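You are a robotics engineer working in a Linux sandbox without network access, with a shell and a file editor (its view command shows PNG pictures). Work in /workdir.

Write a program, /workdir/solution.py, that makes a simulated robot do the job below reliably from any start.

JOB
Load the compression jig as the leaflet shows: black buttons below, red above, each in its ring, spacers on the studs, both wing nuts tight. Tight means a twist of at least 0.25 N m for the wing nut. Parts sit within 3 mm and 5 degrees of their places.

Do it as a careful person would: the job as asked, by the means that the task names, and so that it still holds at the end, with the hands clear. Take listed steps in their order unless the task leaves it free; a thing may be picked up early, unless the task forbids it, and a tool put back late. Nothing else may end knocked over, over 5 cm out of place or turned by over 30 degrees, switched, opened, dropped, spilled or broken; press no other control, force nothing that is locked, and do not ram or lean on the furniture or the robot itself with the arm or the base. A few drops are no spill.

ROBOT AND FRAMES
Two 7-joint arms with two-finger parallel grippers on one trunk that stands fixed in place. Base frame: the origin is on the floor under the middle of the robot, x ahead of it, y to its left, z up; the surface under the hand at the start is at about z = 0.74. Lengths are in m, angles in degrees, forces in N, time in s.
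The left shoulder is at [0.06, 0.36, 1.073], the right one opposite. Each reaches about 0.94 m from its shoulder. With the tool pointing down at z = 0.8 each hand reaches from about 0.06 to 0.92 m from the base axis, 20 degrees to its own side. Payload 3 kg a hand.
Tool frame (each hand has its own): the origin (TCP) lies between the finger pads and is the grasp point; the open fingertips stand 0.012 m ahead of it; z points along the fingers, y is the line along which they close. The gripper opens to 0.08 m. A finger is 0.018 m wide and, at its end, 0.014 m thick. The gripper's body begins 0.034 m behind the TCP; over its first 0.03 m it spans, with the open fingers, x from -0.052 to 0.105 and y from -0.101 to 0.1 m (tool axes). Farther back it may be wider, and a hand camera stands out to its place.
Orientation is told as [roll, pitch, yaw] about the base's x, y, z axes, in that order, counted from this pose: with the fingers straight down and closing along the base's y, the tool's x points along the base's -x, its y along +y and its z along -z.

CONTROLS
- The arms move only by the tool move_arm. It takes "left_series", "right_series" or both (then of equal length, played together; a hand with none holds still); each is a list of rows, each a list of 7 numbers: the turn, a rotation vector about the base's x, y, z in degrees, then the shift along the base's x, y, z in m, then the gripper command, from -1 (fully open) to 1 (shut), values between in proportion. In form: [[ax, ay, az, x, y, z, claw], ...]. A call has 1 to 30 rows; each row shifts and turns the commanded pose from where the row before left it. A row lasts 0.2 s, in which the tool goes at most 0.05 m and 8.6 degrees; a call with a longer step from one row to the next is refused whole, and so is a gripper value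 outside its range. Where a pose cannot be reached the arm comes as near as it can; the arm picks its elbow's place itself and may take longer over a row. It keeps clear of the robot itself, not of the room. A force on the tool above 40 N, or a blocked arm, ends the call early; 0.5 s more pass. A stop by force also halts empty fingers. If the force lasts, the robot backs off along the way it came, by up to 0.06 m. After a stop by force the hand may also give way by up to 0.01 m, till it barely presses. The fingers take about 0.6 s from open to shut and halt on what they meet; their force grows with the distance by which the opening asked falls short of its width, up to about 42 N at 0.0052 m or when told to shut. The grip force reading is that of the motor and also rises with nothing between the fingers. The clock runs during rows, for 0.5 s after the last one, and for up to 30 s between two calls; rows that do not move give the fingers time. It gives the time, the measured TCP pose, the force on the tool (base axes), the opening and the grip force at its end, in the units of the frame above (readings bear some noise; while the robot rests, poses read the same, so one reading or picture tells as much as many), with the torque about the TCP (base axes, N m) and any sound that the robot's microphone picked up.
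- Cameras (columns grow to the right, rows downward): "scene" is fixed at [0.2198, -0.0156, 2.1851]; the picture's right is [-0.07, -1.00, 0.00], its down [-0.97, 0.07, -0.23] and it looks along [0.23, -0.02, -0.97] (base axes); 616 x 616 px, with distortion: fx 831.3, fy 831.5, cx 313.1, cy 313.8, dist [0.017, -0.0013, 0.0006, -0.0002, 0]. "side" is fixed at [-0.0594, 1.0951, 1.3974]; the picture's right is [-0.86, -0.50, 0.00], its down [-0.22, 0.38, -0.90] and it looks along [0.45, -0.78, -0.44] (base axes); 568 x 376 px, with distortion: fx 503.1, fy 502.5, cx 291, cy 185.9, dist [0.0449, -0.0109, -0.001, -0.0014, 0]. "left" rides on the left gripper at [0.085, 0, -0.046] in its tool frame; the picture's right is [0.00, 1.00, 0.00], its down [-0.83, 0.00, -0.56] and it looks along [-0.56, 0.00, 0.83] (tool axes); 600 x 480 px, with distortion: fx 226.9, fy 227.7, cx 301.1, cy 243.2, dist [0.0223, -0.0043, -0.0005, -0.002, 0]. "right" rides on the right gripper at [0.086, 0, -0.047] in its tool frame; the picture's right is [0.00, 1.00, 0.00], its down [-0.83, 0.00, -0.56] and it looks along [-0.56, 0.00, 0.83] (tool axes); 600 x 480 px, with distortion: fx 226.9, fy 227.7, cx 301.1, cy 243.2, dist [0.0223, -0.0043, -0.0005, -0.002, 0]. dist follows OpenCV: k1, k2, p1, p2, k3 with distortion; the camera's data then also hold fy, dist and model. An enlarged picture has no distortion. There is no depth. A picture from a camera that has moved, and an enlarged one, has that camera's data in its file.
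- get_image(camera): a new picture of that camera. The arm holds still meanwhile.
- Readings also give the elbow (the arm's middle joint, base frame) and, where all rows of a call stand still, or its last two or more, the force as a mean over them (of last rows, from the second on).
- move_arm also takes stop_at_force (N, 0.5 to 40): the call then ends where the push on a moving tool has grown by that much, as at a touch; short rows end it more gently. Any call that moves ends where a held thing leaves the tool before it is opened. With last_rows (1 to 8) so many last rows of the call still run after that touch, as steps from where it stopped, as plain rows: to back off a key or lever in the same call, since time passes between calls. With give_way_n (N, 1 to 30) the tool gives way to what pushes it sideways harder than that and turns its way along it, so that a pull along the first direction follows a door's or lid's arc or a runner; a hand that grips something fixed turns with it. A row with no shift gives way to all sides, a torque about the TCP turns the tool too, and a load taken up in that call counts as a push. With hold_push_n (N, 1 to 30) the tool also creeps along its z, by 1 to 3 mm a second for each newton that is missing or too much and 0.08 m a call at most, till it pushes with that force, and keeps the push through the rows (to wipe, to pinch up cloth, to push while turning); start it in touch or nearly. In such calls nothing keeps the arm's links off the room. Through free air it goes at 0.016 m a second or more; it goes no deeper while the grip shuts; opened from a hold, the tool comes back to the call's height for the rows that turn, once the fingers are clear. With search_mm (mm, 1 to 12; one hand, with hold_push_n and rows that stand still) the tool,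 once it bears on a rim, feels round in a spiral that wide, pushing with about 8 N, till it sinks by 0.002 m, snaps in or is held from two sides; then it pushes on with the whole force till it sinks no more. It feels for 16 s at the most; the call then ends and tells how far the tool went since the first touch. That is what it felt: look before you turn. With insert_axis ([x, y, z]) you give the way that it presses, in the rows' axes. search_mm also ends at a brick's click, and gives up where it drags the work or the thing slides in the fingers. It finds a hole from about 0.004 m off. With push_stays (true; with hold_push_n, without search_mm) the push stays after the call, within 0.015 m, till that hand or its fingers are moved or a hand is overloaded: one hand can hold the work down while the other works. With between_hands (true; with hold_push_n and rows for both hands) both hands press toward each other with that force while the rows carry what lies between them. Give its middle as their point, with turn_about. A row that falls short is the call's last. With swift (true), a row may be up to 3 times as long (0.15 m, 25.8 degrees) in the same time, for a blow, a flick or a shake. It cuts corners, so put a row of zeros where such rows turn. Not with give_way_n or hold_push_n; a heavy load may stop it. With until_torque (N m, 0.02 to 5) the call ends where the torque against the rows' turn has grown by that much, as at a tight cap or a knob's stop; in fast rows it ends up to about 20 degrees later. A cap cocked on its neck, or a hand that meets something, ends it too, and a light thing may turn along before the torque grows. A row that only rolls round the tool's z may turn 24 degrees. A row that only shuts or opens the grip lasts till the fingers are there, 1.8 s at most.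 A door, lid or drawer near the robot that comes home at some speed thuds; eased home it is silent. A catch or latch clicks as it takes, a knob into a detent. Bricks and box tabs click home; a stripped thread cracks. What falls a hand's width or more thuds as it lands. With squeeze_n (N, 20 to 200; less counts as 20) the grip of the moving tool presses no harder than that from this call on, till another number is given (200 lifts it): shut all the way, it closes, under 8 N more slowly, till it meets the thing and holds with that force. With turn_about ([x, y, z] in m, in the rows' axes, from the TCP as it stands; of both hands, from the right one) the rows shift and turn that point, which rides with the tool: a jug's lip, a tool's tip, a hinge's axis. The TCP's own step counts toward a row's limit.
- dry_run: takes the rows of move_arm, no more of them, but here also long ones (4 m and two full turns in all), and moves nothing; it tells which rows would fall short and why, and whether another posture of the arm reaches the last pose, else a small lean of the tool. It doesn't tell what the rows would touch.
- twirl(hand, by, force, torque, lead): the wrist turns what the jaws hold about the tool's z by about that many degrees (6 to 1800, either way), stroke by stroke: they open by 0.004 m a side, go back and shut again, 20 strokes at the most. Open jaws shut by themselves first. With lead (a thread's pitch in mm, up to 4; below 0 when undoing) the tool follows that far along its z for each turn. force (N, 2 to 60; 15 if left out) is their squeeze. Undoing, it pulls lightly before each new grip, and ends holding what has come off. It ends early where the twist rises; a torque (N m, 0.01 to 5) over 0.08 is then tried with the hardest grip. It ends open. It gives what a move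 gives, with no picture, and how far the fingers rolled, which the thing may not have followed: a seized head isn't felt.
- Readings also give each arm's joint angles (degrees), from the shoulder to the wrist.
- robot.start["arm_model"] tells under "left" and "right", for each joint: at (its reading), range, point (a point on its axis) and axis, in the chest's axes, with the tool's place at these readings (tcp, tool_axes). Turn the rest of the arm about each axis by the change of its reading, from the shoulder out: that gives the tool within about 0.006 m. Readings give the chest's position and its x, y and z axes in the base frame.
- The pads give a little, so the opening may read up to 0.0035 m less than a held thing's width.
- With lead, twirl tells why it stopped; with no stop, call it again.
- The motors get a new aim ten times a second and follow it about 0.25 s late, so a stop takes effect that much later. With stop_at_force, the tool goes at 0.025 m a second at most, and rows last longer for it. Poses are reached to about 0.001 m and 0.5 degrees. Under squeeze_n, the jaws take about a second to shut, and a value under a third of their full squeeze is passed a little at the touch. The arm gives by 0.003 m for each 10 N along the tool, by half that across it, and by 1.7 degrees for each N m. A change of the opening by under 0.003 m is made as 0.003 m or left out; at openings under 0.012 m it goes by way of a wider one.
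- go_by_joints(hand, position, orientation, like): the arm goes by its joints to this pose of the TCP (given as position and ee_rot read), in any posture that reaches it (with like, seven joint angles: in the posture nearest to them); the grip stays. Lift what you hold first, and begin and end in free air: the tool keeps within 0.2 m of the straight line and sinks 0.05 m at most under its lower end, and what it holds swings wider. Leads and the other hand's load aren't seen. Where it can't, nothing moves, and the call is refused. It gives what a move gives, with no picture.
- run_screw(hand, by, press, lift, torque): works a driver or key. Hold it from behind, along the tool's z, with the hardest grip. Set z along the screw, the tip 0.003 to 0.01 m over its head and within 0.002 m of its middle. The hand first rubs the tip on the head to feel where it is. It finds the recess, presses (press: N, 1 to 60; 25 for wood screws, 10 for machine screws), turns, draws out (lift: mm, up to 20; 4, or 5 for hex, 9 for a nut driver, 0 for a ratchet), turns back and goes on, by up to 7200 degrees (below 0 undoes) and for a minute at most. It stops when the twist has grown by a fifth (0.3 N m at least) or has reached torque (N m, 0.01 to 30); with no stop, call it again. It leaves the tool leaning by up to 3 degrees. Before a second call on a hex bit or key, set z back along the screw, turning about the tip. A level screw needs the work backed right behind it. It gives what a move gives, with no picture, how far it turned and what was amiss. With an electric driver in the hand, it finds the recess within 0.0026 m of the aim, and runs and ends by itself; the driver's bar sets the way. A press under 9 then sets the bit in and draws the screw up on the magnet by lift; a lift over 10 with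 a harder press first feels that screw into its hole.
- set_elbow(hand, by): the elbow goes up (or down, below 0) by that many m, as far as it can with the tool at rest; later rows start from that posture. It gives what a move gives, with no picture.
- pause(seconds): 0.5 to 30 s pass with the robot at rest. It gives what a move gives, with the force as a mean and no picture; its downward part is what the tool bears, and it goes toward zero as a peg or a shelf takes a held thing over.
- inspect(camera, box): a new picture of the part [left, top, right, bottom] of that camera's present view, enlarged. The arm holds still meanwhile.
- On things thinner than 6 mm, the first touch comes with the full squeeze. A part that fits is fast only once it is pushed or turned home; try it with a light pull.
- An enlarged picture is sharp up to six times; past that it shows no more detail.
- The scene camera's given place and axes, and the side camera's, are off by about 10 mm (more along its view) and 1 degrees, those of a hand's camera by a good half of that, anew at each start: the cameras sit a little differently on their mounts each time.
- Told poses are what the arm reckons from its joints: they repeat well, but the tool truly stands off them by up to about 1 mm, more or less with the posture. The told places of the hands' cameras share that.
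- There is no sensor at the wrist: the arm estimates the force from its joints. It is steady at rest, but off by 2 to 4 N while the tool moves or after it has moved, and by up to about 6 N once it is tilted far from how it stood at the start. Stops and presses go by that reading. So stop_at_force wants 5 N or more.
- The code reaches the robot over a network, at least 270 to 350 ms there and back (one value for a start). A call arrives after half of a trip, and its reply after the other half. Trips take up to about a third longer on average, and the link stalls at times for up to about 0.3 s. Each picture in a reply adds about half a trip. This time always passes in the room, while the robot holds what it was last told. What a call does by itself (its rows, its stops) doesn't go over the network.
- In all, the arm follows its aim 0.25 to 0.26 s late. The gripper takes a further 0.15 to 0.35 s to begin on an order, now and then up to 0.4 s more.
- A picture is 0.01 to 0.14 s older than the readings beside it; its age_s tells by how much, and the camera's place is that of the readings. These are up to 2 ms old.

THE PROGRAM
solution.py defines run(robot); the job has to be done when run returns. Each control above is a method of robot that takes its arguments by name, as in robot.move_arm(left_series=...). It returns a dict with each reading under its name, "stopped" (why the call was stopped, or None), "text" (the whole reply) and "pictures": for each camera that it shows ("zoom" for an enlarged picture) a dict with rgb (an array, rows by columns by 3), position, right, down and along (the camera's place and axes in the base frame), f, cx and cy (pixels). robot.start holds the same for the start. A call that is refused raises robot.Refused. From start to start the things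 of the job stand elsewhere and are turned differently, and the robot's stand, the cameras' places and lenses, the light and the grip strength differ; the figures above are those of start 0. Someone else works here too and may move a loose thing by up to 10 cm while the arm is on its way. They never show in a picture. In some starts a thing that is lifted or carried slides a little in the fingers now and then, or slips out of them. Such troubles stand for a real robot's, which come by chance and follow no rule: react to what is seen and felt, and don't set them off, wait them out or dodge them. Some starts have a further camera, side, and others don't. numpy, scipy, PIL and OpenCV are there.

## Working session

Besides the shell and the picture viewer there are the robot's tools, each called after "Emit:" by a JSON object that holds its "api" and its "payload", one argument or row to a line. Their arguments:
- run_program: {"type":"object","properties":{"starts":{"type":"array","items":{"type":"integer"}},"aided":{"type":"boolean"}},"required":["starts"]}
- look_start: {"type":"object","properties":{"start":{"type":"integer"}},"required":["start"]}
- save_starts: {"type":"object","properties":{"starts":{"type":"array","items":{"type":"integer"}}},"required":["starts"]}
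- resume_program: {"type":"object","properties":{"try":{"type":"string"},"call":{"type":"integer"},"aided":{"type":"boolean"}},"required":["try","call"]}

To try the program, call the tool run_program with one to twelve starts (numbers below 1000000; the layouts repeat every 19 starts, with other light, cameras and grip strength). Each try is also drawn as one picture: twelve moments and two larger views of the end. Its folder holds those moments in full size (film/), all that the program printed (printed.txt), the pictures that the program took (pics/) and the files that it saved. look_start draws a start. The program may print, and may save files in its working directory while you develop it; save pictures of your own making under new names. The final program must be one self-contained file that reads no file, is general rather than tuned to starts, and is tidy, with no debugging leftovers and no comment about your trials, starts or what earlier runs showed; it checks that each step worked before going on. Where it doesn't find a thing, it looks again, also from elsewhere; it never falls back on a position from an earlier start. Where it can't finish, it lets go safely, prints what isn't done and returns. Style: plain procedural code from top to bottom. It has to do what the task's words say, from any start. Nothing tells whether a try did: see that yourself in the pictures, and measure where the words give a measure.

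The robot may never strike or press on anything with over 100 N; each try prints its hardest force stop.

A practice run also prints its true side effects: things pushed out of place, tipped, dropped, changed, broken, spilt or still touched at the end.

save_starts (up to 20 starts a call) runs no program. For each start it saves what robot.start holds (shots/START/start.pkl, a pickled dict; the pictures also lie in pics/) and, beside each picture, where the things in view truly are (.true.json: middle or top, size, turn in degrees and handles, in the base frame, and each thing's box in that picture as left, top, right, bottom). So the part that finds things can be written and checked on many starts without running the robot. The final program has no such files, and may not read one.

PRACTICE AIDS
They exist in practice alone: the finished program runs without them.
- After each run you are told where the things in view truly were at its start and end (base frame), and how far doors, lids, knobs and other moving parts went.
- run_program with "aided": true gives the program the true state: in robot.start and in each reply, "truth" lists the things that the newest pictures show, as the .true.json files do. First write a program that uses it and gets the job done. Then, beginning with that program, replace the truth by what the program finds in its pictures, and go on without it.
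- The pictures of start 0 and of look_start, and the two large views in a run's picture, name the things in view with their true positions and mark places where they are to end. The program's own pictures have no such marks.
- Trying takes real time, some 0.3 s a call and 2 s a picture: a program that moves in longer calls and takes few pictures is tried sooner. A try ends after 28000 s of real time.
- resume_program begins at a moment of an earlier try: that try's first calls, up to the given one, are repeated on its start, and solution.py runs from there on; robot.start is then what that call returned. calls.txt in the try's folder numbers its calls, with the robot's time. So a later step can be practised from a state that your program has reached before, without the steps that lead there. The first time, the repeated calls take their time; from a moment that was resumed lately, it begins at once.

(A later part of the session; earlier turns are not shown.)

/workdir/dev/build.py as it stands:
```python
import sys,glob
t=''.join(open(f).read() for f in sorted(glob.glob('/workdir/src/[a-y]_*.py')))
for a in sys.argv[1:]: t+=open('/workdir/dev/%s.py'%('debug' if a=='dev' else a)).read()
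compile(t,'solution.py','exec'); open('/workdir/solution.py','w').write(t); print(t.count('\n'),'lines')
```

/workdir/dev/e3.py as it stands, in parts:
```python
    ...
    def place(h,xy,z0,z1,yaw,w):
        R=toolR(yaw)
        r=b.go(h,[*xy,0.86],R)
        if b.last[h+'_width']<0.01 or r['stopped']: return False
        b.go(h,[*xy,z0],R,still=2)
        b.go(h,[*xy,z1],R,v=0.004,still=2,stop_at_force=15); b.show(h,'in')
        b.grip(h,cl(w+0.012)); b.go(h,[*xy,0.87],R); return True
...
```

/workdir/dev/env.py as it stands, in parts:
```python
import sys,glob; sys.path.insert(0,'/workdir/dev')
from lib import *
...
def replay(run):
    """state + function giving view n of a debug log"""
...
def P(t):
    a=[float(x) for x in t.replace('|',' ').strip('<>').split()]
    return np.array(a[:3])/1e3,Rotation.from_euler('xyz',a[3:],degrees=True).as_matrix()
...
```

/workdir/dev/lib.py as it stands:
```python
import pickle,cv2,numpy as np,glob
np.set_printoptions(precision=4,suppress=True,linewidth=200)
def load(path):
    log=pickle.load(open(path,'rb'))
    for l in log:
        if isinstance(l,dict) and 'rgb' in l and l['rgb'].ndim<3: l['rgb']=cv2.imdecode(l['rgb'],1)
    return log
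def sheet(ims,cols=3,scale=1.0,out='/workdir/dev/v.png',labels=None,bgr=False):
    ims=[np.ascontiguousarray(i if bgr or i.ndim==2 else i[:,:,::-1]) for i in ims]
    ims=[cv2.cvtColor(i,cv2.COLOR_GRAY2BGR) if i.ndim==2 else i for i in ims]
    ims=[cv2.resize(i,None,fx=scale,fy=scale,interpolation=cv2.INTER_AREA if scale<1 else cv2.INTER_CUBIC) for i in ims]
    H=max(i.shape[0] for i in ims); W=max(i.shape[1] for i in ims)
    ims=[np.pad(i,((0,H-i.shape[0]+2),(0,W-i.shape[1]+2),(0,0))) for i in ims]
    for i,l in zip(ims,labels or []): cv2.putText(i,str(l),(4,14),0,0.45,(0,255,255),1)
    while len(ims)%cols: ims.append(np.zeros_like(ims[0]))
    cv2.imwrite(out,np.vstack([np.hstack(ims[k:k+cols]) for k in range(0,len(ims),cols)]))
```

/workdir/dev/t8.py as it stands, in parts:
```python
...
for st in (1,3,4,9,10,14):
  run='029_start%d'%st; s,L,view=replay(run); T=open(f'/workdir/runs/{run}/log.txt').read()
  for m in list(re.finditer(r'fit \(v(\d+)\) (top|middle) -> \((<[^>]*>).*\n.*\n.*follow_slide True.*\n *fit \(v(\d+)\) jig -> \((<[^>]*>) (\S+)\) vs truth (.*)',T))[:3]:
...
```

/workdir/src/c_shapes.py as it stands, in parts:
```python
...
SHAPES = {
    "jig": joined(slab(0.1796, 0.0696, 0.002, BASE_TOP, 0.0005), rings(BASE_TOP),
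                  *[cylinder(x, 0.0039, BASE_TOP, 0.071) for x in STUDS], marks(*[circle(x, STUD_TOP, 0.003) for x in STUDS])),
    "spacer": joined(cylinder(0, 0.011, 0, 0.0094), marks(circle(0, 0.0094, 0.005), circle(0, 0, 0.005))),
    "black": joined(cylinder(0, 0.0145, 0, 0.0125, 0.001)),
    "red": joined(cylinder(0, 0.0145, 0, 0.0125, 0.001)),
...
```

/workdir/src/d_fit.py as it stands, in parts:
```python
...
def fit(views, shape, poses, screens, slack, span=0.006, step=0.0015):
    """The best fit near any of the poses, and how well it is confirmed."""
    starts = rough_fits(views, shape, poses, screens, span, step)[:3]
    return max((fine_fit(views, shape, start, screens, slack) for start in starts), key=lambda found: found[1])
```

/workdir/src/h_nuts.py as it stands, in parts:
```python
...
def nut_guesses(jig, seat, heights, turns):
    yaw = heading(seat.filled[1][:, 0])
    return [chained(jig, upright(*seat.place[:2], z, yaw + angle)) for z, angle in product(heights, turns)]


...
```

```bash
cd /workdir && cat > dev/t_n2.py <<'E'
import sys; sys.path.insert(0,'/workdir/dev')
from env import *
import re, os, time
from multiprocessing import Pool
def one(run):
    out=[]
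    s,L,view=replay(run); txt=open(f'/workdir/runs/{run}/log.txt').read()
    for blk in re.findall(r'  gauge_nuts  (.*?)-> gauge_nuts',txt,re.S):
        jigs=re.findall(r'fit \(v(\d+)\) jig -> \((<.*?>)',blk); nuts=re.findall(r'fit \(v(\d+)\) nut -> \((<.*?>) ([\d.]+)\) vs truth \[(.*?)\]',blk)
        for n,p,q,e in nuts:
            n=int(n); m,jp=max((int(a),b) for a,b in jigs if int(a)<n); v=view(n,False); seat=[x for x in s.seats if x.kind=='nut'][n-m-1]
            t=time.time()
            pose,sc=fit([v],SHAPES['nut'],nut_guesses(P(jp),seat,seat.place[2]+np.arange(-0.0015,0.0075,0.0005),range(-15,16,5)),[],[0.0007,0.0007,0.003,0.4,0.4,6],0.001,0.0005)
            old=P(p)[0][2]*1e3; true=old-float(e.split()[2])
            out.append('%s v%d old %.1f q%s new %.1f q%.2f true %.1f  %.1fs'%(run,n,old,q,pose[0][2]*1e3,sc,true,time.time()-t))
    return out
with Pool(4) as p:
    for o in p.map(one,sorted(os.path.basename(d) for d in glob.glob('/workdir/runs/056_*'))): print('\n'.join(o))
E
python3 dev/t_n2.py
```

```text
056_start101 v94 old 801.1 q0.833 new 801.1 q0.84 true 801.5  0.4s
056_start101 v95 old 801.4 q0.804 new 801.4 q0.82 true 801.5  0.3s
056_start101 v191 old 800.5 q0.889 new 800.5 q0.90 true 800.5  0.3s
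056_start101 v192 old 799.4 q0.783 new 799.4 q0.79 true 799.5  0.4s
056_start103 v105 old 799.5 q0.818 new 800.0 q0.79 true 799.5  0.4s
056_start103 v106 old 801.2 q0.856 new 801.2 q0.87 true 801.5  0.3s
056_start103 v205 old 800.2 q0.841 new 800.3 q0.83 true 800.5  0.3s
056_start103 v206 old 799.9 q0.882 new 799.9 q0.88 true 800.5  0.4s
056_start107 v108 old 800.6 q0.849 new 800.6 q0.88 true 800.5  0.4s
056_start107 v109 old 800.4 q0.821 new 800.5 q0.84 true 800.5  0.3s
056_start107 v193 old 801.6 q0.814 new 801.6 q0.83 true 801.5  0.2s
056_start107 v194 old 800.7 q0.395 new 804.4 q0.85 true 804.5  0.3s
056_start107 v196 old 801.4 q0.82 new 801.4 q0.82 true 801.5  0.3s
056_start107 v197 old 800.7 q0.423 new 804.2 q0.83 true 804.5  0.3s
056_start107 v352 old 801.2 q0.84 new 801.5 q0.82 true 801.5  0.3s
056_start107 v353 old 800.6 q0.871 new 800.6 q0.82 true 800.5  0.3s
056_start110 v143 old 798.5 q0.725 new 798.6 q0.79 true 798.5  0.4s
056_start110 v144 old 800.5 q0.835 new 800.3 q0.79 true 800.5  0.3s
056_start110 v222 old 801.7 q0.782 new 801.7 q0.78 true 801.5  0.3s
056_start110 v223 old 801.6 q0.781 new 801.2 q0.79 true 801.5  0.2s
056_start112 v99 old 799.9 q0.821 new 799.8 q0.84 true 799.5  0.3s
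056_start112 v100 old 800.0 q0.88 new 800.1 q0.88 true 800.5  0.3s
056_start112 v191 old 800.5 q0.829 new 800.5 q0.82 true 800.5  0.3s
056_start112 v192 old 800.3 q0.87 new 800.1 q0.88 true 800.5  0.4s
056_start118 v103 old 801.6 q0.803 new 801.6 q0.79 true 801.5  0.3s
056_start118 v104 old 800.7 q0.828 new 800.7 q0.83 true 801.5  0.3s
056_start118 v213 old 801.7 q0.808 new 801.6 q0.85 true 801.5  0.3s
056_start118 v214 old 797.6 q0.825 new 797.2 q0.80 true 797.5  0.2s
056_start120 v116 old 801.6 q0.704 new 801.9 q0.69 true 801.5  0.4s
056_start120 v117 old 800.4 q0.785 new 800.5 q0.80 true 800.5  0.3s
056_start120 v216 old 801.3 q0.813 new 801.3 q0.81 true 801.5  0.4s
056_start120 v217 old 800.5 q0.704 new 800.5 q0.71 true 800.5  0.2s
056_start139 v98 old 801.2 q0.811 new 801.1 q0.82 true 801.5  0.2s
056_start139 v99 old 800.4 q0.845 new 800.3 q0.81 true 800.5  0.2s
056_start139 v232 old 800.4 q0.847 new 800.4 q0.85 true 800.5  0.2s
056_start139 v233 old 799.6 q0.829 new 799.6 q0.82 true 800.5  0.2s
```

```bash
cd /workdir && python3 dev/build.py && cat src/a_head.py src/b_arm.py src/c_shapes.py
```

```text
1680 lines
"""Loads the compression jig in the leaflet's order: spacers, black buttons, middle plate,
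spacers, red buttons, top plate, wing nuts. After tightening, the buttons are measured
from the side; if one has left its ring, the jig is opened down to it and loaded again.

Lengths are in m and angles in degrees. Things are found with the hand cameras: first as
blobs on a map of the bench, then exactly, by fitting their shapes' edges to close pictures.
"""
from functools import reduce
from itertools import product
from types import SimpleNamespace

import cv2
import numpy as np
from scipy.optimize import least_squares
from scipy.spatial import ConvexHull, cKDTree
from scipy.spatial.transform import Rotation

BENCH = 0.74
TRAVEL_Z = BENCH + 0.115
UP = np.array([0.0, 0.0, 1.0])
HANDS = ("right", "left")
SIDE = {"right": -1, "left": 1}
FINGERS_DOWN = np.diag([-1.0, 1.0, -1.0])


# ---------------------------------------------------------------- moving the arms
# A stance is the tool's x, y, z, roll, tilt and yaw. A positive tilt raises the hand's camera.

def turn(degrees):
    return Rotation.from_rotvec(np.radians(degrees)).as_matrix()


def wrap(angle, period=360.0):
    return (angle + period / 2) % period - period / 2


def heading(vector):
    return np.degrees(np.arctan2(vector[1], vector[0]))


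def towards(angle):
    return np.array([np.cos(np.radians(angle)), np.sin(np.radians(angle)), 0.0])


def apart(a, b):
    """The level distance between two places."""
    return np.hypot(a[0] - b[0], a[1] - b[1])


def order(s, name, **arguments):
    reply = getattr(s.robot, name)(**arguments)
    if "left_position" in reply:
        s.now = reply
    return reply


def reading(s, hand):
    return np.r_[s.now[hand + "_position"], s.now[hand + "_ee_rot"]]


def tool_pose(stance):
    return stance[:3], Rotation.from_euler("xyz", stance[3:], degrees=True).as_matrix() @ FINGERS_DOWN


def stance_for(pose):
    return np.r_[pose[0], Rotation.from_matrix(pose[1] @ FINGERS_DOWN).as_euler("xyz", degrees=True)]


def at_height(stance, z):
    return np.r_[stance[:2], z, stance[3:]]


def easy_yaw(s, hand, place):
    """The yaw at which the last joint stands in the middle of its range."""
    return heading(place[:3] - s.shoulder[hand]) - 45 * SIDE[hand]


def wrist_turn(s, hand, stance):
    return wrap(stance[5] - easy_yaw(s, hand, stance))


def wrist_of(stance, source):
    """The middle of the wrist and the axis that it bends about, if the forearm comes from the source."""
    finger = tool_pose(stance)[1][:, 2]
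    flange = stance[:3] - 0.207 * finger
    axis = np.cross(finger, flange - source)
    axis /= np.linalg.norm(axis)
    return flange + 0.088 * np.cross(finger, axis), axis


def spare_reach(s, hand, stance):
    """How far the arm is from being fully stretched or folded; below 0 where it cannot get there."""
    span = np.linalg.norm(wrist_of(stance, s.shoulder[hand])[0] - s.shoulder[hand])
    return min(0.714 - span, span - 0.24)


def reachable(s, hand, stance):
    return abs(wrist_turn(s, hand, stance)) <= 140 and spare_reach(s, hand, stance) >= 0


def within_reach(s, hand, stance):
    """The stance, shifted toward the middle of the arm's reach as far as it needs."""
    stance = np.array(stance, float)
    while spare_reach(s, hand, stance) < 0 and abs(apart(stance, s.shoulder[hand]) - 0.55) > 0.01:
        outward = towards(heading(stance[:3] - s.shoulder[hand]))
        stance[:3] += 0.004 * outward * np.sign(0.55 - apart(stance, s.shoulder[hand]))
    return stance


def between(s, hand, a, b, step):
    """The stances from a to b, a row apart, with the wrist turning the way its range allows."""
    change = b - a
    change[5] = wrap(easy_yaw(s, hand, b) - easy_yaw(s, hand, a)) + wrist_turn(s, hand, b) - wrist_turn(s, hand, a)
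    count = int(max(np.linalg.norm(change[:3]) / step, np.abs(change[3:]).sum() / 8)) + 1
    return [a + change * k / count for k in range(1, count + 1)]


def stepped(pose, row):
    return pose[0] + row[3:], turn(row[:3]) @ pose[1]


def play(s, hand, rows, **options):
    """Plays rows of turn and shift at the hand's present opening; tells why it stopped, if it did.
    The readings are noisier than the arm, so the stance follows the rows and only large differences count in full."""
    claw = 1 - s.opening[hand] / 0.04
    for first in range(0, len(rows), 30):
        series = rows[first:first + 30]
        reply = order(s, "move_arm", **{hand + "_series": [[*map(float, row), claw] for row in series]}, **options)
        aim = stance_for(reduce(stepped, series, tool_pose(s.stance[hand])))
        off = reading(s, hand) - aim
        off[3:] = wrap(off[3:])
        limit = np.array([0.001] * 3 + [0.7] * 3)
        s.stance[hand] = aim + off * np.where(np.abs(off) > limit, 1, 0.2)
        if reply["stopped"] or (np.abs(off) > 5 * limit).any():
            return reply["stopped"] or "the arm fell short"
    return None


def move(s, hand, stances, step=0.045, **options):
    """Goes through the stances in straight legs; tells why it stopped, if it did."""
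    last, rows = s.stance[hand], []
    pose = tool_pose(last)
    for target in stances:
        for last in between(s, hand, last, target, step):
            twist = Rotation.from_matrix(tool_pose(last)[1] @ pose[1].T).as_rotvec(degrees=True)
            rows.append(np.r_[twist.round(1), (last[:3] - pose[0]).round(4)])
            pose = stepped(pose, rows[-1])
    return play(s, hand, rows + [np.zeros(6)], **options)


def raise_elbow(s, hand):
    """Brings the elbow back up where it has wandered aside, as it does when the wrist turns."""
    sideways = towards(heading(wrist_of(s.stance[hand], s.shoulder[hand])[0] - s.shoulder[hand]) + 90)
    if abs((s.now[hand + "_elbow"] - s.shoulder[hand]) @ sideways) > 0.12:
        order(s, "set_elbow", hand=hand, by=0.3)


def unwind_wrist(s, hand):
    """Turns the wrist back where it has flipped over, which would leave it against its stops."""
    if abs(s.now[hand + "_joint angles"][4]) > 100:
        place = np.r_[s.shoulder[hand][:2], 1.0] + 0.5 * towards(heading(s.stance[hand][:3] - s.shoulder[hand]))
        yaw = float(easy_yaw(s, hand, place))
        order(s, "go_by_joints", hand=hand, position=place.tolist(), orientation=[0, 0, yaw], like=[0, 0, 0, 130, 0, 57, 0])
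        s.stance[hand] = reading(s, hand)


def travel(s, hand, target):
    """Rises, crosses over everything on the bench and comes down to the target; tells why it stopped, if it did."""
    here, low = s.stance[hand], target[2] < TRAVEL_Z
    start, end = (at_height(stance, max(stance[2], TRAVEL_Z)) for stance in (here, target))
    crossing = [within_reach(s, hand, stance) for stance in between(s, hand, start, end, 0.04)]
    stopped = move(s, hand, [start] * int(here[2] < TRAVEL_Z - 0.002) + crossing + [target] * int(low))
    if not stopped and not low:
        raise_elbow(s, hand)
    return stopped


def set_jaws(s, hand, opening):
    """Opens or shuts the jaws and tells the opening that they came to."""
    s.opening[hand] = opening
    play(s, hand, [np.zeros(6)] * 2)
    return s.now[hand + "_width"]


def park(s, hand):
    place = np.array([0.45, 0.6 * SIDE[hand], 1.05])
    if np.linalg.norm(s.stance[hand][:3] - place) > 0.02:
        travel(s, hand, np.r_[place, 0, 0, easy_yaw(s, hand, place)])


def make_way(s, hand):
    """Parks the other arm."""
    park(s, HANDS[hand == HANDS[0]])


# ---------------------------------------------------------------- shapes
# A shape has edges (rows of point, direction and a flag for painted lines), rods (upright
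# cylinders, whose outline depends on the viewpoint), solids (convex sets of planes) and a skin
# of points. A pose is the middle of a thing's underside and the matrix of its axes.

def straight(a, b, spacing=0.003):
    count = int(np.linalg.norm(b - a) / spacing) + 1
    points = a + np.outer((np.arange(count) + 0.5) / count, b - a)
    return np.c_[points, np.tile((b - a) / np.linalg.norm(b - a), (count, 1)), np.zeros(count)]


def circle(x, z, radius, painted=False):
    angle = np.linspace(0, 2 * np.pi, 6 + int(radius / 0.0004), endpoint=False)
    cos, sin, one = np.cos(angle), np.sin(angle), np.ones(len(angle))
    return np.c_[x + radius * cos, radius * sin, z * one, -sin, cos, 0 * one, painted * one]


def marks(*edges):
    return SimpleNamespace(edges=list(edges), rods=[], solids=[], skin=[])


def convex(points):
    return np.unique(ConvexHull(points).equations.round(7), axis=0)


def cylinder(x, radius, low, high, bevel=0.0002):
    rims = [circle(x, z, radius - 0.0001) for z in (low + bevel, high - bevel)]
    skin = [circle(x, z, radius)[::2] for z in np.linspace(low, high, 2 + int((high - low) / 0.008))]
    solid = convex(np.vstack([rim[::2, :3] for rim in rims]))
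    return SimpleNamespace(edges=rims, rods=[(x, radius, low + bevel, high - bevel)], solids=[solid], skin=skin)


def prism(near, far):
    near, far = np.array(near), np.array(far)
    edges = [straight(a, b) for a, b in [*zip(near, np.roll(near, 1, 0)), *zip(far, np.roll(far, 1, 0)), *zip(near, far)]]
    return SimpleNamespace(edges=edges, rods=[], solids=[convex(np.vstack([near, far]))], skin=edges)


def slab(length, width, low, high, bevel):
    corners = ((1, 1), (1, -1), (-1, -1), (-1, 1))
    block = prism([(x * length / 2, y * width / 2, low) for x, y in corners],
                  [(x * (length / 2 - bevel), y * (width / 2 - bevel), high) for x, y in corners])
    block.skin = block.skin + [straight(np.array([-length / 2, y, high]), np.array([length / 2, y, high]), 0.008)
                               for y in np.arange(0.006 - width / 2, width / 2, 0.012)]
    return block


def joined(*pieces):
    return SimpleNamespace(edges=np.vstack([e for p in pieces for e in p.edges]), rods=[r for p in pieces for r in p.rods],
                           solids=[c for p in pieces for c in p.solids], skin=np.vstack([k for p in pieces for k in p.skin])[:, :3])


def rings(z):
    return marks(*[circle(x, z, RING_RADIUS, painted=True) for x in RINGS])


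def wing(side):
    corners = ((0.008, 0.0016), (0.015, 0.0041), (0.0209, 0.014), (0.0197, 0.021), (0.0121, 0.021), (0.0074, 0.011))
    return prism(*[[(side * x, y, z) for x, z in corners] for y in (-0.0018, 0.0018)])


STUDS = (-0.0665, 0.0665)
RINGS = (0.0, -0.035, 0.035)
RING_RADIUS, BASE_TOP, STUD_TOP, REST_TOP = 0.01582, 0.018, 0.073, 0.014
HEIGHT = {"spacer": 0.0094, "black": 0.0125, "red": 0.0125, "middle": 0.008, "top": 0.008, "nut": 0.021}
WIDTH = {"spacer": 0.022, "black": 0.029, "red": 0.029, "middle": 0.048, "top": 0.048, "nut": 0.018}
PLATES, BUTTONS = ("middle", "top"), ("black", "red")
PLATE = [slab(0.166, 0.048, 0, 0.008, 0.0004), marks(*[circle(x, 0.008, 0.0048) for x in STUDS])]
SHAPES = {
    "jig": joined(slab(0.1796, 0.0696, 0.002, BASE_TOP, 0.0005), rings(BASE_TOP),
                  *[cylinder(x, 0.0039, BASE_TOP, 0.071) for x in STUDS], marks(*[circle(x, STUD_TOP, 0.003) for x in STUDS])),
    "spacer": joined(cylinder(0, 0.011, 0, 0.0094), marks(circle(0, 0.0094, 0.005), circle(0, 0, 0.005))),
    "black": joined(cylinder(0, 0.0145, 0, 0.0125, 0.001)),
    "red": joined(cylinder(0, 0.0145, 0, 0.0125, 0.001)),
    "middle": joined(*PLATE, rings(0.008)),
    "top": joined(*PLATE),
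    "nut": joined(cylinder(0, 0.009, 0, 0.011, 0.0003), wing(1), wing(-1), marks(circle(0, 0.011, 0.0042), circle(0, 0, 0.0042))),
}


def upright(x, y, z, yaw=0.0):
    return np.array([x, y, z]), turn([0, 0, yaw])


def spot(pose, local):
    return pose[0] + np.asarray(local) @ pose[1].T


def chained(outer, inner):
    return spot(outer, inner[0]), outer[1] @ inner[1]


def inverse(pose):
    return -pose[0] @ pose[1], pose[1].T


def nudged(pose, change):
    """The pose shifted and turned along its own axes."""
    return spot(pose, change[:3]), pose[1] @ turn(change[3:])


def lean(pose):
    return np.degrees(np.arccos(np.clip(pose[1][2, 2], -1, 1)))


def placed_solids(solids, pose):
    return [np.c_[c[:, :3] @ pose[1].T, c[:, 3] - c[:, :3] @ pose[1].T @ pose[0]] for c in solids]


def placed_shape(shape, pose):
    """A shape as a piece of a larger one; its rods are left out."""
    edges = np.c_[spot(pose, shape.edges[:, :3]), shape.edges[:, 3:6] @ pose[1].T, shape.edges[:, 6]]
    return SimpleNamespace(edges=[edges], rods=[], solids=placed_solids(shape.solids, pose), skin=[spot(pose, shape.skin)])


def hand_boxes(opening):
    """The palm, camera, wrist and fingers as boxes (lowest and highest corner) in the tool's frame."""
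    half = opening / 2
    boxes = [((-0.021, -0.102, -0.065), (0.021, 0.102, -0.034)), ((-0.032, -0.102, -0.105), (0.032, 0.102, -0.055)),
             ((-0.053, -0.04, -0.1), (-0.02, 0.04, -0.044)), ((0.02, -0.014, -0.1), (0.108, 0.014, -0.0485)),
             ((-0.055, -0.055, -0.25), (0.055, 0.055, -0.1))]
    for reach, thick, low, high in ((0.009, 0.014, -0.007, 0.012), (0.011, 0.027, -0.034, -0.007)):
        boxes += [((-reach, half, low), (reach, half + thick, high)), ((-reach, -half - thick, low), (reach, -half, high))]
    return np.array(boxes)


def box_solid(low, high):
    return np.c_[np.vstack([np.eye(3), -np.eye(3)]), np.r_[-high, low]]


def unhidden(points, eye, solids):
    """Which points have a free line of sight to the eye."""
    free = np.ones(len(points), bool)
    for planes in solids:
        outside = points @ planes[:, :3].T + planes[:, 3] + 0.0003
        rate = (eye - points) @ planes[:, :3].T + 1e-12
        crossing = -outside / rate
        enter = np.where(rate < 0, crossing, 0).max(1, initial=0)
        leave = np.where(rate > 0, crossing, 1).min(1, initial=1)
        free &= enter >= leave
    return free
```

```bash
cd /workdir && cat src/e_find.py src/f_look.py
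```

```text
# ---------------------------------------------------------------- colours and maps of the bench

CELL = 0.002
GRID = np.dstack(np.meshgrid(np.arange(0.14, 1.16, CELL), np.arange(-0.72, 0.72, CELL), indexing="ij"))


def ramp(value, zero, one):
    return np.clip((value - zero) / (one - zero), 0, 1)


def tints(colours):
    """How much colours, given as shares of white, look like a red button, the top plate, a spacer or none of them."""
    red, green, blue = np.moveaxis(np.log(colours + 0.04), -1, 0)
    shares = {"red": ramp(red - green, 0.4, 0.7), "top": ramp(blue - red, 0.35, 0.6)}
    shares["spacer"] = ramp(green - blue, 0.2, 0.5) * (1 - shares["red"])
    return shares, 1 - np.max(list(shares.values()), axis=0)


def colour_agrees(view, kind, pose, screens):
    skin = SHAPES[kind].skin
    points = spot(pose, skin.mean(0) + 0.75 * (skin - skin.mean(0)))
    pixels = project(view, points)
    pixels = pixels[in_picture(view, pixels) & unhidden(points, view.camera[0], view.screens + screens)]
    if len(pixels) < 5:
        return False
    colour = np.median(sample(view.rgb, pixels[None])[0], axis=0) / view.white
    shares, plain = tints(colour)
    return shares.get(kind, plain) > 0.4 and (kind != "black" or colour.mean() < 0.55)


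def disc(radius):
    count = round(radius / CELL)
    return (np.hypot(*np.mgrid[-count:count + 1, -count:count + 1]) <= count + 0.3).astype(np.uint8)


def averaged(image, kernel):
    return cv2.filter2D(image.astype(np.float32), -1, kernel / kernel.sum())


def cell(place):
    return tuple(np.clip(np.round((place[:2] - GRID[0, 0]) / CELL).astype(int), 0, np.array(GRID.shape[:2]) - 1))


def flattened(view, z):
    """The view as a map of the level z: its colours as shares of white, and which cells it shows."""
    points = np.dstack([GRID, np.full(GRID.shape[:2], z)])
    pixels, coarse = project(view, points), points[::3, ::3]
    free = unhidden(coarse.reshape(-1, 3), view.camera[0], view.screens).reshape(coarse.shape[:2])
    free = cv2.resize(cv2.erode(free.astype(np.uint8), np.ones((7, 7))), GRID.shape[1::-1])
    blur = 0.3 * CELL * view.focal[0] / (view.camera[0][2] - z)
    return sample(cv2.GaussianBlur(view.rgb, (0, 0), blur), pixels) / view.white, in_picture(view, pixels) & (free > 0)


def likeness(view, z):
    """Maps of how much each cell looks like each sort of thing, and the weight of the view at each cell."""
    colours, shown = flattened(view, z)
    grey = colours.mean(2)
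    around = cv2.morphologyEx(cv2.blur(np.where(shown, grey, 0), (3, 3)), cv2.MORPH_CLOSE, np.ones((31, 31)))
    maps, plain = tints(colours)
    maps["black"] = plain * ramp(grey / np.clip(around, 0.7, 1.3), 0.5, 0.35)
    maps["nut"] = (plain - maps["black"]) * ramp(grey / np.maximum(around, 0.6), 0.92, 0.75)
    maps["bench"] = plain - maps["black"] - maps["nut"]
    eye = view.camera[0]
    slant = np.linalg.norm(GRID - eye[:2], axis=2) / (eye[2] - z)
    return maps, (shown / (1 + slant ** 2) ** 3).astype(np.float32)


def merged_maps(views, z):
    """The views' likeness maps as a weighted mean, and which cells any of them shows."""
    sums, total = {}, 0
    for view in views:
        maps, weight = likeness(view, z)
        sums, total = {key: sums.get(key, 0) + maps[key] * weight for key in maps}, total + weight
    return {key: sums[key] / (total + 1e-9) for key in sums}, total > 0


def bench_top(maps):
    """The largest stretch of bare bench, with the things on it."""
    bare = cv2.morphologyEx((maps["bench"] > 0.6).astype(np.uint8), cv2.MORPH_OPEN, disc(0.01))
    outlines, _ = cv2.findContours(bare, cv2.RETR_EXTERNAL, cv2.CHAIN_APPROX_SIMPLE)
    return cv2.drawContours(np.zeros_like(bare), [max(outlines, key=cv2.contourArea)], 0, 1, -1) > 0


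def depth_inside(region):
    return cv2.distanceTransform(region.astype(np.uint8), cv2.DIST_L2, 5) * CELL


def clutter_points(maps, shown, top, parts):
    """Points on the plates' rest and on what stands at the back, where the leaflet leans away from the robot.
    What lies close to the given points of parts is left out."""
    border = (np.cumsum(top, axis=0) > 20) & ~top & shown & (depth_inside(~top) < 0.012)
    feet, blue = (places[cKDTree(parts[:, :2]).query(places)[0] > 0.014]
                  for places in (GRID[::4, ::4][border[::4, ::4]], GRID[::3, ::3][(top & (maps["top"] > 0.6))[::3, ::3]]))
    layers = [(feet + [0.6 * z, 0], z) for z in np.arange(0.005, 0.2, 0.015)] + [(blue, 0.005)]
    return np.vstack([np.c_[places, np.full(len(places), BENCH + z)] for places, z in layers])


def peaks(score, least, spacing):
    """The places and scores of a map's peaks, highest first."""
    score, found = score.astype(np.float32), []
    while score.max() > least:
        row, column = np.unravel_index(score.argmax(), score.shape)
        found.append((GRID[row, column], float(score[row, column])))
        cv2.circle(score, (int(column), int(row)), round(spacing / CELL), 0, -1)
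    return found


def blob_scores(maps, kind):
    """How much each cell looks like the middle of a small part."""
    radius = 0.012 if kind == "nut" else WIDTH[kind] / 2 - 0.002
    surround = disc(0.032) - np.pad(disc(0.022), 5)
    return averaged(maps[kind], disc(radius)) - averaged(maps[kind], surround) - 0.4 * averaged(1 - maps["bench"], surround)


def ring_rows(view, height=0.02):
    """Where a view shows three rings in a row: place, yaw and score, best first."""
    colours, shown = flattened(view, BENCH + height)
    grey = colours.mean(2)
    lines = ramp(cv2.morphologyEx(grey, cv2.MORPH_BLACKHAT, np.ones((5, 5))) / (grey + 0.1), 0, 0.12) * shown
    radius = np.hypot(*np.mgrid[-10:11, -10:11]) * CELL
    ring = averaged(lines, np.exp(-((radius - RING_RADIUS) / 0.0015) ** 2)) - averaged(lines, disc(0.011))
    best, yaws = np.zeros_like(ring), np.zeros_like(ring)
    for yaw in range(0, 180, 3):
        row = np.min([np.roll(ring, np.round(towards(yaw)[:2] * x / CELL).astype(int), (0, 1)) for x in RINGS], axis=0)
        best, yaws = np.maximum(row, best), np.where(row > best, yaw, yaws)
    return [(place, float(yaws[cell(place)]), score) for place, score in peaks(best, 0.3, 0.06)]


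def blue_bars(maps, width):
    """Where the maps show something blue of about a plate's length and at least of some width: place and yaw."""
    blue = cv2.morphologyEx((maps["top"] > 0.5).astype(np.uint8), cv2.MORPH_CLOSE, disc(0.006))
    outlines, _ = cv2.findContours(cv2.morphologyEx(blue, cv2.MORPH_OPEN, disc(width / 2)), cv2.RETR_EXTERNAL, cv2.CHAIN_APPROX_NONE)
    found = []
    for outline in outlines:
        (x, y), sides, angle = cv2.minAreaRect(GRID[outline[:, 0, 1], outline[:, 0, 0]].astype(np.float32))
        if 0.12 < max(sides) < 0.21 and min(sides) < 0.085:
            found.append((np.array([x, y]), angle + 90 * (sides[1] > sides[0])))
    return found


# ---------------------------------------------------------------- finding things

LEVEL = [0.005, 0.005, 0.0002, 0.1, 0.1, 4]
FREE = [0.005, 0.005, 0.005, 8, 8, 8]
SURE = 0.55


def stacked(s):
    """The jig and the parts on it, as kinds and poses."""
    return [("jig", s.jig)] + [(seat.kind, chained(s.jig, seat.filled)) for seat in s.seats if seat.filled]


def stack_shape(s):
    """The jig with the parts on it, as one shape. The nuts, which turn, are not part of it."""
    parts = [placed_shape(SHAPES[seat.kind], seat.filled) for seat in s.seats if seat.filled and seat.kind != "nut"]
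    stack = joined(placed_shape(SHAPES["jig"], upright(0, 0, 0)), *parts)
    stack.rods = SHAPES["jig"].rods
    return stack


def solids_of(things):
    return [solid for kind, pose in things for solid in placed_solids(SHAPES[kind].solids, pose)]


def skins_of(things):
    return np.vstack([spot(pose, SHAPES[kind].skin) for kind, pose in things])


def loose_part(kind, pose):
    return SimpleNamespace(kind=kind, pose=pose, tries=0, misses=0)


def others(s, thing=None):
    return stacked(s) + [(other.kind, other.pose) for other in s.loose if other is not thing]


def covers(kind, pose, place, margin):
    """Whether a thing's outline, widened by the margin, takes in a place."""
    local = (np.r_[place[:2], pose[0][2]] - pose[0]) @ pose[1]
    return bool((np.abs(local[:2]) < np.abs(SHAPES[kind].skin[:, :2]).max(0) + margin).all())


def middle_of(thing):
    return spot(thing.pose, SHAPES[thing.kind].skin.mean(0))


def lies_on_jig(s, thing):
    return any(covers("jig", s.jig, point, -0.002) for point in spot(thing.pose, SHAPES[thing.kind].skin[::5]))


def turned_about(pose, angles):
    return [(pose[0], turn([0, 0, angle]) @ pose[1]) for angle in angles]


def views_of_bench(s, shift):
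    views = []
    for hand in HANDS:
        make_way(s, hand)
        for x, y in ((0.47, 0.26), (0.68, 0.34), (0.66, 0.06)):
            travel(s, hand, within_reach(s, hand, [x + shift[0], (y + shift[1]) * SIDE[hand], 1.08, 0, 14, 0]))
            views.append(snap(s, hand))
    return views


def ringed_things(views):
    """The best sightings of the empty jig and of the middle plate."""
    best = {}
    for view in views:
        for place, yaw, score in ring_rows(view)[:3]:
            fits = {kind: fit([view], SHAPES[kind], [upright(*place, BENCH + z, yaw) for z in levels], [], FREE, 0.012, 0.003)
                    for kind, levels in (("jig", [0]), ("middle", [0, REST_TOP]))}
            kind = max(fits, key=lambda name: fits[name][1])
            if fits[kind][1] + score > best.get(kind, (None, 0.75))[1]:
                best[kind] = upright(*place, BENCH + REST_TOP * (kind == "middle"), yaw), fits[kind][1] + score
    return {kind: pose for kind, (pose, _) in best.items()}


def calibrate(s, hand, kind, pose):
    """Finds how the camera sits on the hand from four views of a row of rings; tells whether they agreed."""
    make_way(s, hand)
    sideways, looks = towards(heading(pose[0] - s.shoulder[hand]) + 90), []
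    for swing, offset in ((-120, 0.03), (-40, -0.03), (40, 0.03), (120, -0.03)):
        place = np.r_[pose[0][:2], BENCH + 0.135] + offset * sideways
        travel(s, hand, within_reach(s, hand, np.r_[place, 0, 0, easy_yaw(s, hand, place) + swing]))
        view = snap(s, hand, spot(pose, SHAPES[kind].skin), 0.03)
        guesses = [nudged(pose, [0, 0, z, 0, 0, yaw]) for z in (0, -0.01, 0.01) for yaw in (0, -4, 4)]
        seen, quality = fit([view], SHAPES[kind], guesses, [], [0.01, 0.01, 0.01, 2, 2, 3], 0.032, 0.002)
        points, normals, painted, pixels, miss, trust = edge_misses(view, SHAPES[kind], seen, [], 2)
        if quality < 0.4 or trust[painted].sum() < 60:
            return False
        looks.append((view, points[painted], normals[painted], (pixels + normals * miss[:, None])[painted], trust[painted]))
    slack = np.r_[[0.006] * 3, [0.6] * 3, 0.03, 0.03, 0.0001, 0.001, 0.001, 5, ([0.0003] * 3 + [0.1] * 3) * len(looks)]

    def misses(scaled):
        mount, target, *wobbles = (scaled * slack).reshape(-1, 6)
        offsets = [scaled]
        for (view, points, normals, pixels, trust), wobble in zip(looks, wobbles):
            expected = project(view, spot(nudged(pose, target), points), nudged(nudged(view.told, mount), wobble))
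            offsets.append(2 * ((expected - pixels) * normals).sum(1) * trust)
        return np.concatenate(offsets)

    solved = least_squares(misses, np.zeros(len(slack)), loss="soft_l1")
    if np.abs(solved.x[12:]).max() > 3 or solved.fun.std() > 0.7:
        return False
    s.mount_error[hand] = solved.x[:6] * slack[:6]
    return True


def get_bearings(s):
    """Finds the jig, calibrates both hands' cameras and lists the parts."""
    waiting = list(HANDS[::-1])
    for shift in s.rng.uniform(-0.05, 0.05, (4, 2)) * np.arange(4).clip(0, 1)[:, None]:
        views = views_of_bench(s, shift)
        ringed = ringed_things(views)
        if "jig" not in ringed:
            continue
        s.jig = ringed["jig"]
        for hand in list(waiting):
            kind = min(ringed, key=lambda name: abs(apart(ringed[name][0], s.shoulder[hand]) - 0.55) + 0.05 * (name != "jig"))
            if calibrate(s, hand, kind, ringed[kind]):
                waiting.remove(hand)
        if not waiting:
            for view in views:
                view.camera = nudged(view.told, s.mount_error[view.hand])
            return take_stock(s, views)
    raise RuntimeError("the jig was not found, or the cameras could not be calibrated on it")


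def place_jig(s, views, span=0.006, held=()):
    """Fits the jig near where it last was; tells whether it is there. Its load helps where the view is hidden or far."""
    wide = span > 0.03
    guesses = turned_about(s.jig, range(-45, 46, 5) if wide else (0, -3, 3))
    shape, screens = (stack_shape(s), held) if held or span > 0.02 else (SHAPES["jig"], stacked(s)[1:])
    pose, quality = fit(views, shape, guesses, solids_of(screens), LEVEL, span, 0.004 if wide else 0.0015 + span / 20)
    if quality < 0.4:
        return False
    s.jig = upright(*pose[0][:2], BENCH, heading(pose[1][:, 0]))
    return True


def nearest_views(views, place):
    """The two views that show a place best."""
    showing = [view for view in views if in_picture(view, project(view, place), 40)
               and unhidden(place[None], view.camera[0], view.screens)[0]]
    return sorted(showing or views, key=lambda view: apart(view.camera[0], place))[:2]


def strays(s, views, kind):
    """Sightings of a small part on the jig, away from the filled seats of its kind. A nut shows only on the top plate."""
    local, found = (GRID - s.jig[0][:2]) @ s.jig[1][:2, :2], []
    decks = [BASE_TOP] + [seat.place[2] + HEIGHT[seat.kind] for seat in s.seats if seat.filled and seat.kind in PLATES]
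    for z in decks[2:] if kind == "nut" else {decks[0], decks[-1]}:
        maps, _ = merged_maps(views, BENCH + z + 0.007)
        free = (np.abs(local) < ([0.08, 0.021] if kind == "nut" else [0.1, 0.045])).all(2)
        for seat in s.seats:
            if seat.filled and seat.kind == kind:
                free &= np.linalg.norm(local - seat.place[:2], axis=2) > WIDTH[kind] / 2 + (0.015 if kind == "nut" else 0.005)
        share = averaged(free * (1 - maps["top"] if kind == "nut" else maps[kind]), disc(WIDTH[kind] / 2 - 0.001))
        found += [(upright(*place, BENCH + z), score) for place, score in peaks(share, 0.45, WIDTH[kind])]
    return found


def plate_sightings(s, views, maps, kind):
    """Poses where the views may show a plate. One that was dropped may lean or lie higher, also on the jig."""
    guesses = blue_bars(maps, 0.036) if kind == "top" else [row[:2] for view in views for row in ring_rows(view)[:2]]
    heights, rolls, slack = [REST_TOP, 0], [0], LEVEL
    if kind in s.dropped:
        heights, rolls, slack = heights + [0.03, 0.045, 0.06, STUD_TOP], (0, 25, -25, 50, -50), FREE
        near = nearest_views(views, s.jig[0])
        guesses.append((s.jig[0][:2], heading(s.jig[1][:, 0])))
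        for z in (0.02, 0.045, 0.07):
            if kind == "top":
                guesses += blue_bars(merged_maps(near, BENCH + z)[0], 0.02)
            else:
                guesses += [row[:2] for view in near for row in ring_rows(view, z)[:2]]
    found = []
    for place, yaw in guesses:
        near = nearest_views(views, np.r_[place, BENCH])
        poses = [nudged(upright(*place, BENCH + z, yaw), [0, 0, 0, roll, 0, 0]) for z in heights for roll in rolls]
        pose, quality = fit(near, SHAPES[kind], poses, [], slack, 0.018, 0.003)
        if colour_agrees(near[0], kind, pose, []):
            found.append((pose, quality))
    return found


def sightings(s, views, maps, kind):
    """Poses where the views may show a loose part of a kind, with their scores."""
    if kind in PLATES:
        found, blocking = plate_sightings(s, views, maps, kind), [("jig", s.jig)] * (kind not in s.dropped)
    else:
        found = [(upright(*place, BENCH), score) for place, score in peaks(blob_scores(maps, kind), 0.25, WIDTH[kind] * 0.9)]
        blocking = [other for other in others(s) if other[0] == "jig" or kind == "nut"]
    found = [(pose, score) for pose, score in found if min(apart(pose[0], s.shoulder[hand]) for hand in HANDS) < 0.9
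             and not any(covers(*other, pose[0], 0.012 if kind == "nut" else 0.003) for other in blocking)]
    if kind in s.dropped and kind not in PLATES:
        found += strays(s, nearest_views(views, s.jig[0]), kind)
    return found


def take_stock(s, views):
    """Lists the loose parts, the clutter and the bare places that the views show."""
    if not place_jig(s, nearest_views(views, s.jig[0]), 0.024):
        place_jig(s, nearest_views(views, s.jig[0]), 0.12)
    maps, shown = merged_maps(views, BENCH + 0.008)
    top = bench_top(maps)
    s.inland, s.bare, beyond = depth_inside(top), depth_inside(top & (maps["bench"] > 0.6)), depth_inside(~top)
    s.loose = []
    for kind in (*PLATES, *BUTTONS, "spacer", "nut"):
        wanted = sum(seat.kind == kind and not seat.filled for seat in s.seats)
        found = sightings(s, views, maps, kind) if wanted else []
        doubt = [np.interp(beyond[cell(pose[0])], (0, 0.002, 0.012, 0.035), (0, 0.1, 0.1, 0.4))
                 + 0.3 * sum(k == kind and apart(p, pose[0]) < 0.012 for k, p in s.blanks) for pose, _ in found]
        for rank in np.argsort([less - score for less, (_, score) in zip(doubt, found)]):
            pose, score = found[rank]
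            listed = any(other.kind == kind and covers(kind, other.pose, pose[0], 0.012 if kind == "nut" else 0.003) for other in s.loose)
            if wanted and score - doubt[rank] > 0.15 and not listed:
                s.loose.append(loose_part(kind, pose))
                wanted -= 1
    s.clutter = clutter_points(maps, shown, top, skins_of(others(s)))


def survey(s):
    take_stock(s, views_of_bench(s, s.rng.uniform(-0.04, 0.04, 2)))


def lookout(s, hand, place, yaw, z=TRAVEL_Z):
    """A stance from which the camera sees a place; beyond reach, one that faces it."""
    stance = np.r_[place[:2], z, 0, 0, yaw]
    if spare_reach(s, hand, stance) < -0.03:
        stance[5] = heading(place - s.shoulder[hand]) + wrap(yaw - heading(place - s.shoulder[hand])) / 3
    stance = within_reach(s, hand, stance)
    stance[5] = easy_yaw(s, hand, stance) + np.clip(wrist_turn(s, hand, stance), -138, 138)
    return stance


def resting_poses(kind, place, yaw, levels):
    """The ways a part may lie at a place, on any of the levels."""
    if kind in PLATES:
        turns = [turn([0, 0, yaw + a]) @ turn([0, t, 0]) @ turn([r, 0, 0])
                 for a, t, r in product((0, -6, 6), (0, 10, -10, 20, -20), (0, 15, -15, 30, -30, 48, -48, 65, -65))]
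    elif kind == "nut":
        turns = [turn([0, 0, a]) @ turn([r, 0, 0]) @ turn([0, 0, twist])
                 for r, twist in ((0, 0), (180, 0), (122, 0), (90, 20), (90, -20), (45, 0)) for a in range(0, 360 if r % 180 else 180, 15)]
    else:
        turns = [np.eye(3)] + [turn([0, 0, a]) @ turn([r, 0, 0]) for r in (30, 60, 90) for a in range(0, 360 if r < 90 else 180, 30)]
    skin = SHAPES[kind].skin
    return [(np.r_[place[:2] - (axes @ skin.mean(0))[:2], z - (skin @ axes[2]).min()], axes) for axes in turns for z in levels]


def stands_clear(kind, pose, solids):
    """Whether a part with this pose would be outside the bench and the solids."""
    skin = spot(pose, SHAPES[kind].skin)
    depth = np.max([BENCH - skin[:, 2]] + [-(skin @ planes[:, :3].T + planes[:, 3]).max(1) for planes in solids], axis=0)
    return (depth > 0.0025).mean() < 0.04


def examine(s, hand, thing):
    """Fits a part's pose from where the hand is and, unless it plainly stands upright, from a second side too."""
    kind, place = thing.kind, middle_of(thing)
    screens = solids_of([other for other in others(s, thing) if apart(other[1][0], place) < 0.15])
    views = [snap(s, hand, spot(thing.pose, SHAPES[kind].skin), 0.03)]
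    if lean(thing.pose) < 3:
        angles = range(0, 180, 12) if kind == "nut" else (0, -4, 4) if kind in PLATES else [0]
        level = upright(*thing.pose[0], heading(thing.pose[1][:, 0]))
        pose, quality = fit(views, SHAPES[kind], turned_about(level, angles), screens, LEVEL, 0.015)
        if quality > 0.65 and colour_agrees(views[0], kind, pose, screens):
            thing.pose = pose
            return True
    here = s.stance[hand]
    travel(s, hand, lookout(s, hand, place, here[5] - 100 * np.sign(wrist_turn(s, hand, here))))
    views.append(snap(s, hand, spot(thing.pose, SHAPES[kind].skin), 0.03))
    near = skins_of(others(s, thing))
    near = near[np.hypot(*(near - place)[:, :2].T) < (0.1 if kind in PLATES else 0.035)]
    levels = np.arange(BENCH, min(near[:, 2].max(initial=BENCH + REST_TOP), BENCH + STUD_TOP) + 0.004, 0.007)
    guesses = resting_poses(kind, place, heading(thing.pose[1][:, 0]), levels)
    rough = rough_fits(views, SHAPES[kind], guesses, screens, 0.02, 0.004 if kind in PLATES else 0.002)
    rough = sorted(rough[:60], key=lambda pose: not stands_clear(kind, pose, screens))[:4]
    changes = list(product([0], [0], (0, -0.003, 0.003), (0, -7, 7), (0, -4, 4), (0, -3, 3)))
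    pose, quality = fit(views, SHAPES[kind], [nudged(pose, change) for pose in rough for change in changes], screens, FREE, 0.004, 0.001)
    if quality < 0.6 or not stands_clear(kind, pose, screens) or not any(colour_agrees(view, kind, pose, screens) for view in views):
        return False
    thing.pose = pose
    return True


def check_stack(s):
    """Looks at the jig from above; a part of the open level that is not in its place counts as loose again."""
    hand = s.hand
    for swings in ([0], [50, -50], [50, -50]):
        make_way(s, hand)
        across, views = heading(s.jig[1][:, 1]), []
        yaw = min((across, across + 180), key=lambda angle: abs(wrap(angle - easy_yaw(s, hand, s.jig[0]))))
        for swing in swings:
            travel(s, hand, lookout(s, hand, s.jig[0], yaw + swing, TRAVEL_Z + 0.025))
            views.append(snap(s, hand, spot(s.jig, SHAPES["jig"].skin)))
        if place_jig(s, views):
            misses = [seat for seat in open_level(s) if not check_seat(s, views, seat)]
            if not misses or len(views) > 1:
                for seat in misses:
                    count_as_loose(s, seat)
                s.checked = True
                return
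        elif len(views) > 1:
            survey(s)
    raise RuntimeError("the jig is not seen any more")


def count_as_loose(s, seat):
    s.loose.insert(0, loose_part(seat.kind, chained(s.jig, seat.filled)))
    s.dropped.add(seat.kind)
    seat.filled, seat.run_down = None, False


def open_level(s):
    """The filled seats that no plate covers."""
    filled = [seat for seat in s.seats if seat.filled]
    floor = max([seat.place[2] for seat in filled if seat.kind in PLATES], default=0)
    return [seat for seat in filled if seat.place[2] >= floor and seat.kind != "nut"]


def check_seat(s, views, seat):
    """Measures where a placed part sits and tells whether that is close enough. Its height shows only in two views."""
    rest = [(other.kind, chained(s.jig, other.filled)) for other in s.seats if other.filled and other is not seat]
    screens = solids_of([("jig", s.jig)] + rest)
    rises, slack = ([0], [0.003, 0.003, 0.0003, 0.3, 0.3, 2]) if len(views) == 1 else ((0, 0.003, 0.006), [0.003, 0.003, 0.002, 2, 2, 2])
    pose, quality = fit(views, SHAPES[seat.kind], [chained(s.jig, upright(*(seat.place + rise * UP))) for rise in rises], screens, slack)
    if quality < SURE + 0.1 * (len(views) == 1) or not colour_agrees(views[0], seat.kind, pose, screens):
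        return False
    seat.filled = chained(inverse(s.jig), pose)
    return sits_well(seat, seat.filled)


def sits_well(seat, pose):
    """Whether a part with this pose on the jig is in its place. A nut may still stand high, and cannot be this near a stud unless it is on it."""
    off, limit = pose[0] - seat.place, 0.0016 if seat.kind in BUTTONS else 0.009 if seat.kind == "nut" else 0.0025
    askew = seat.kind in PLATES and max(abs(wrap(heading(pose[1][:, 0]), 180)), lean(pose)) > 2
    return np.hypot(*off[:2]) < limit and abs(off[2]) < (0.012 if seat.kind == "nut" else 0.0018) and lean(pose) < 5 and not askew
```

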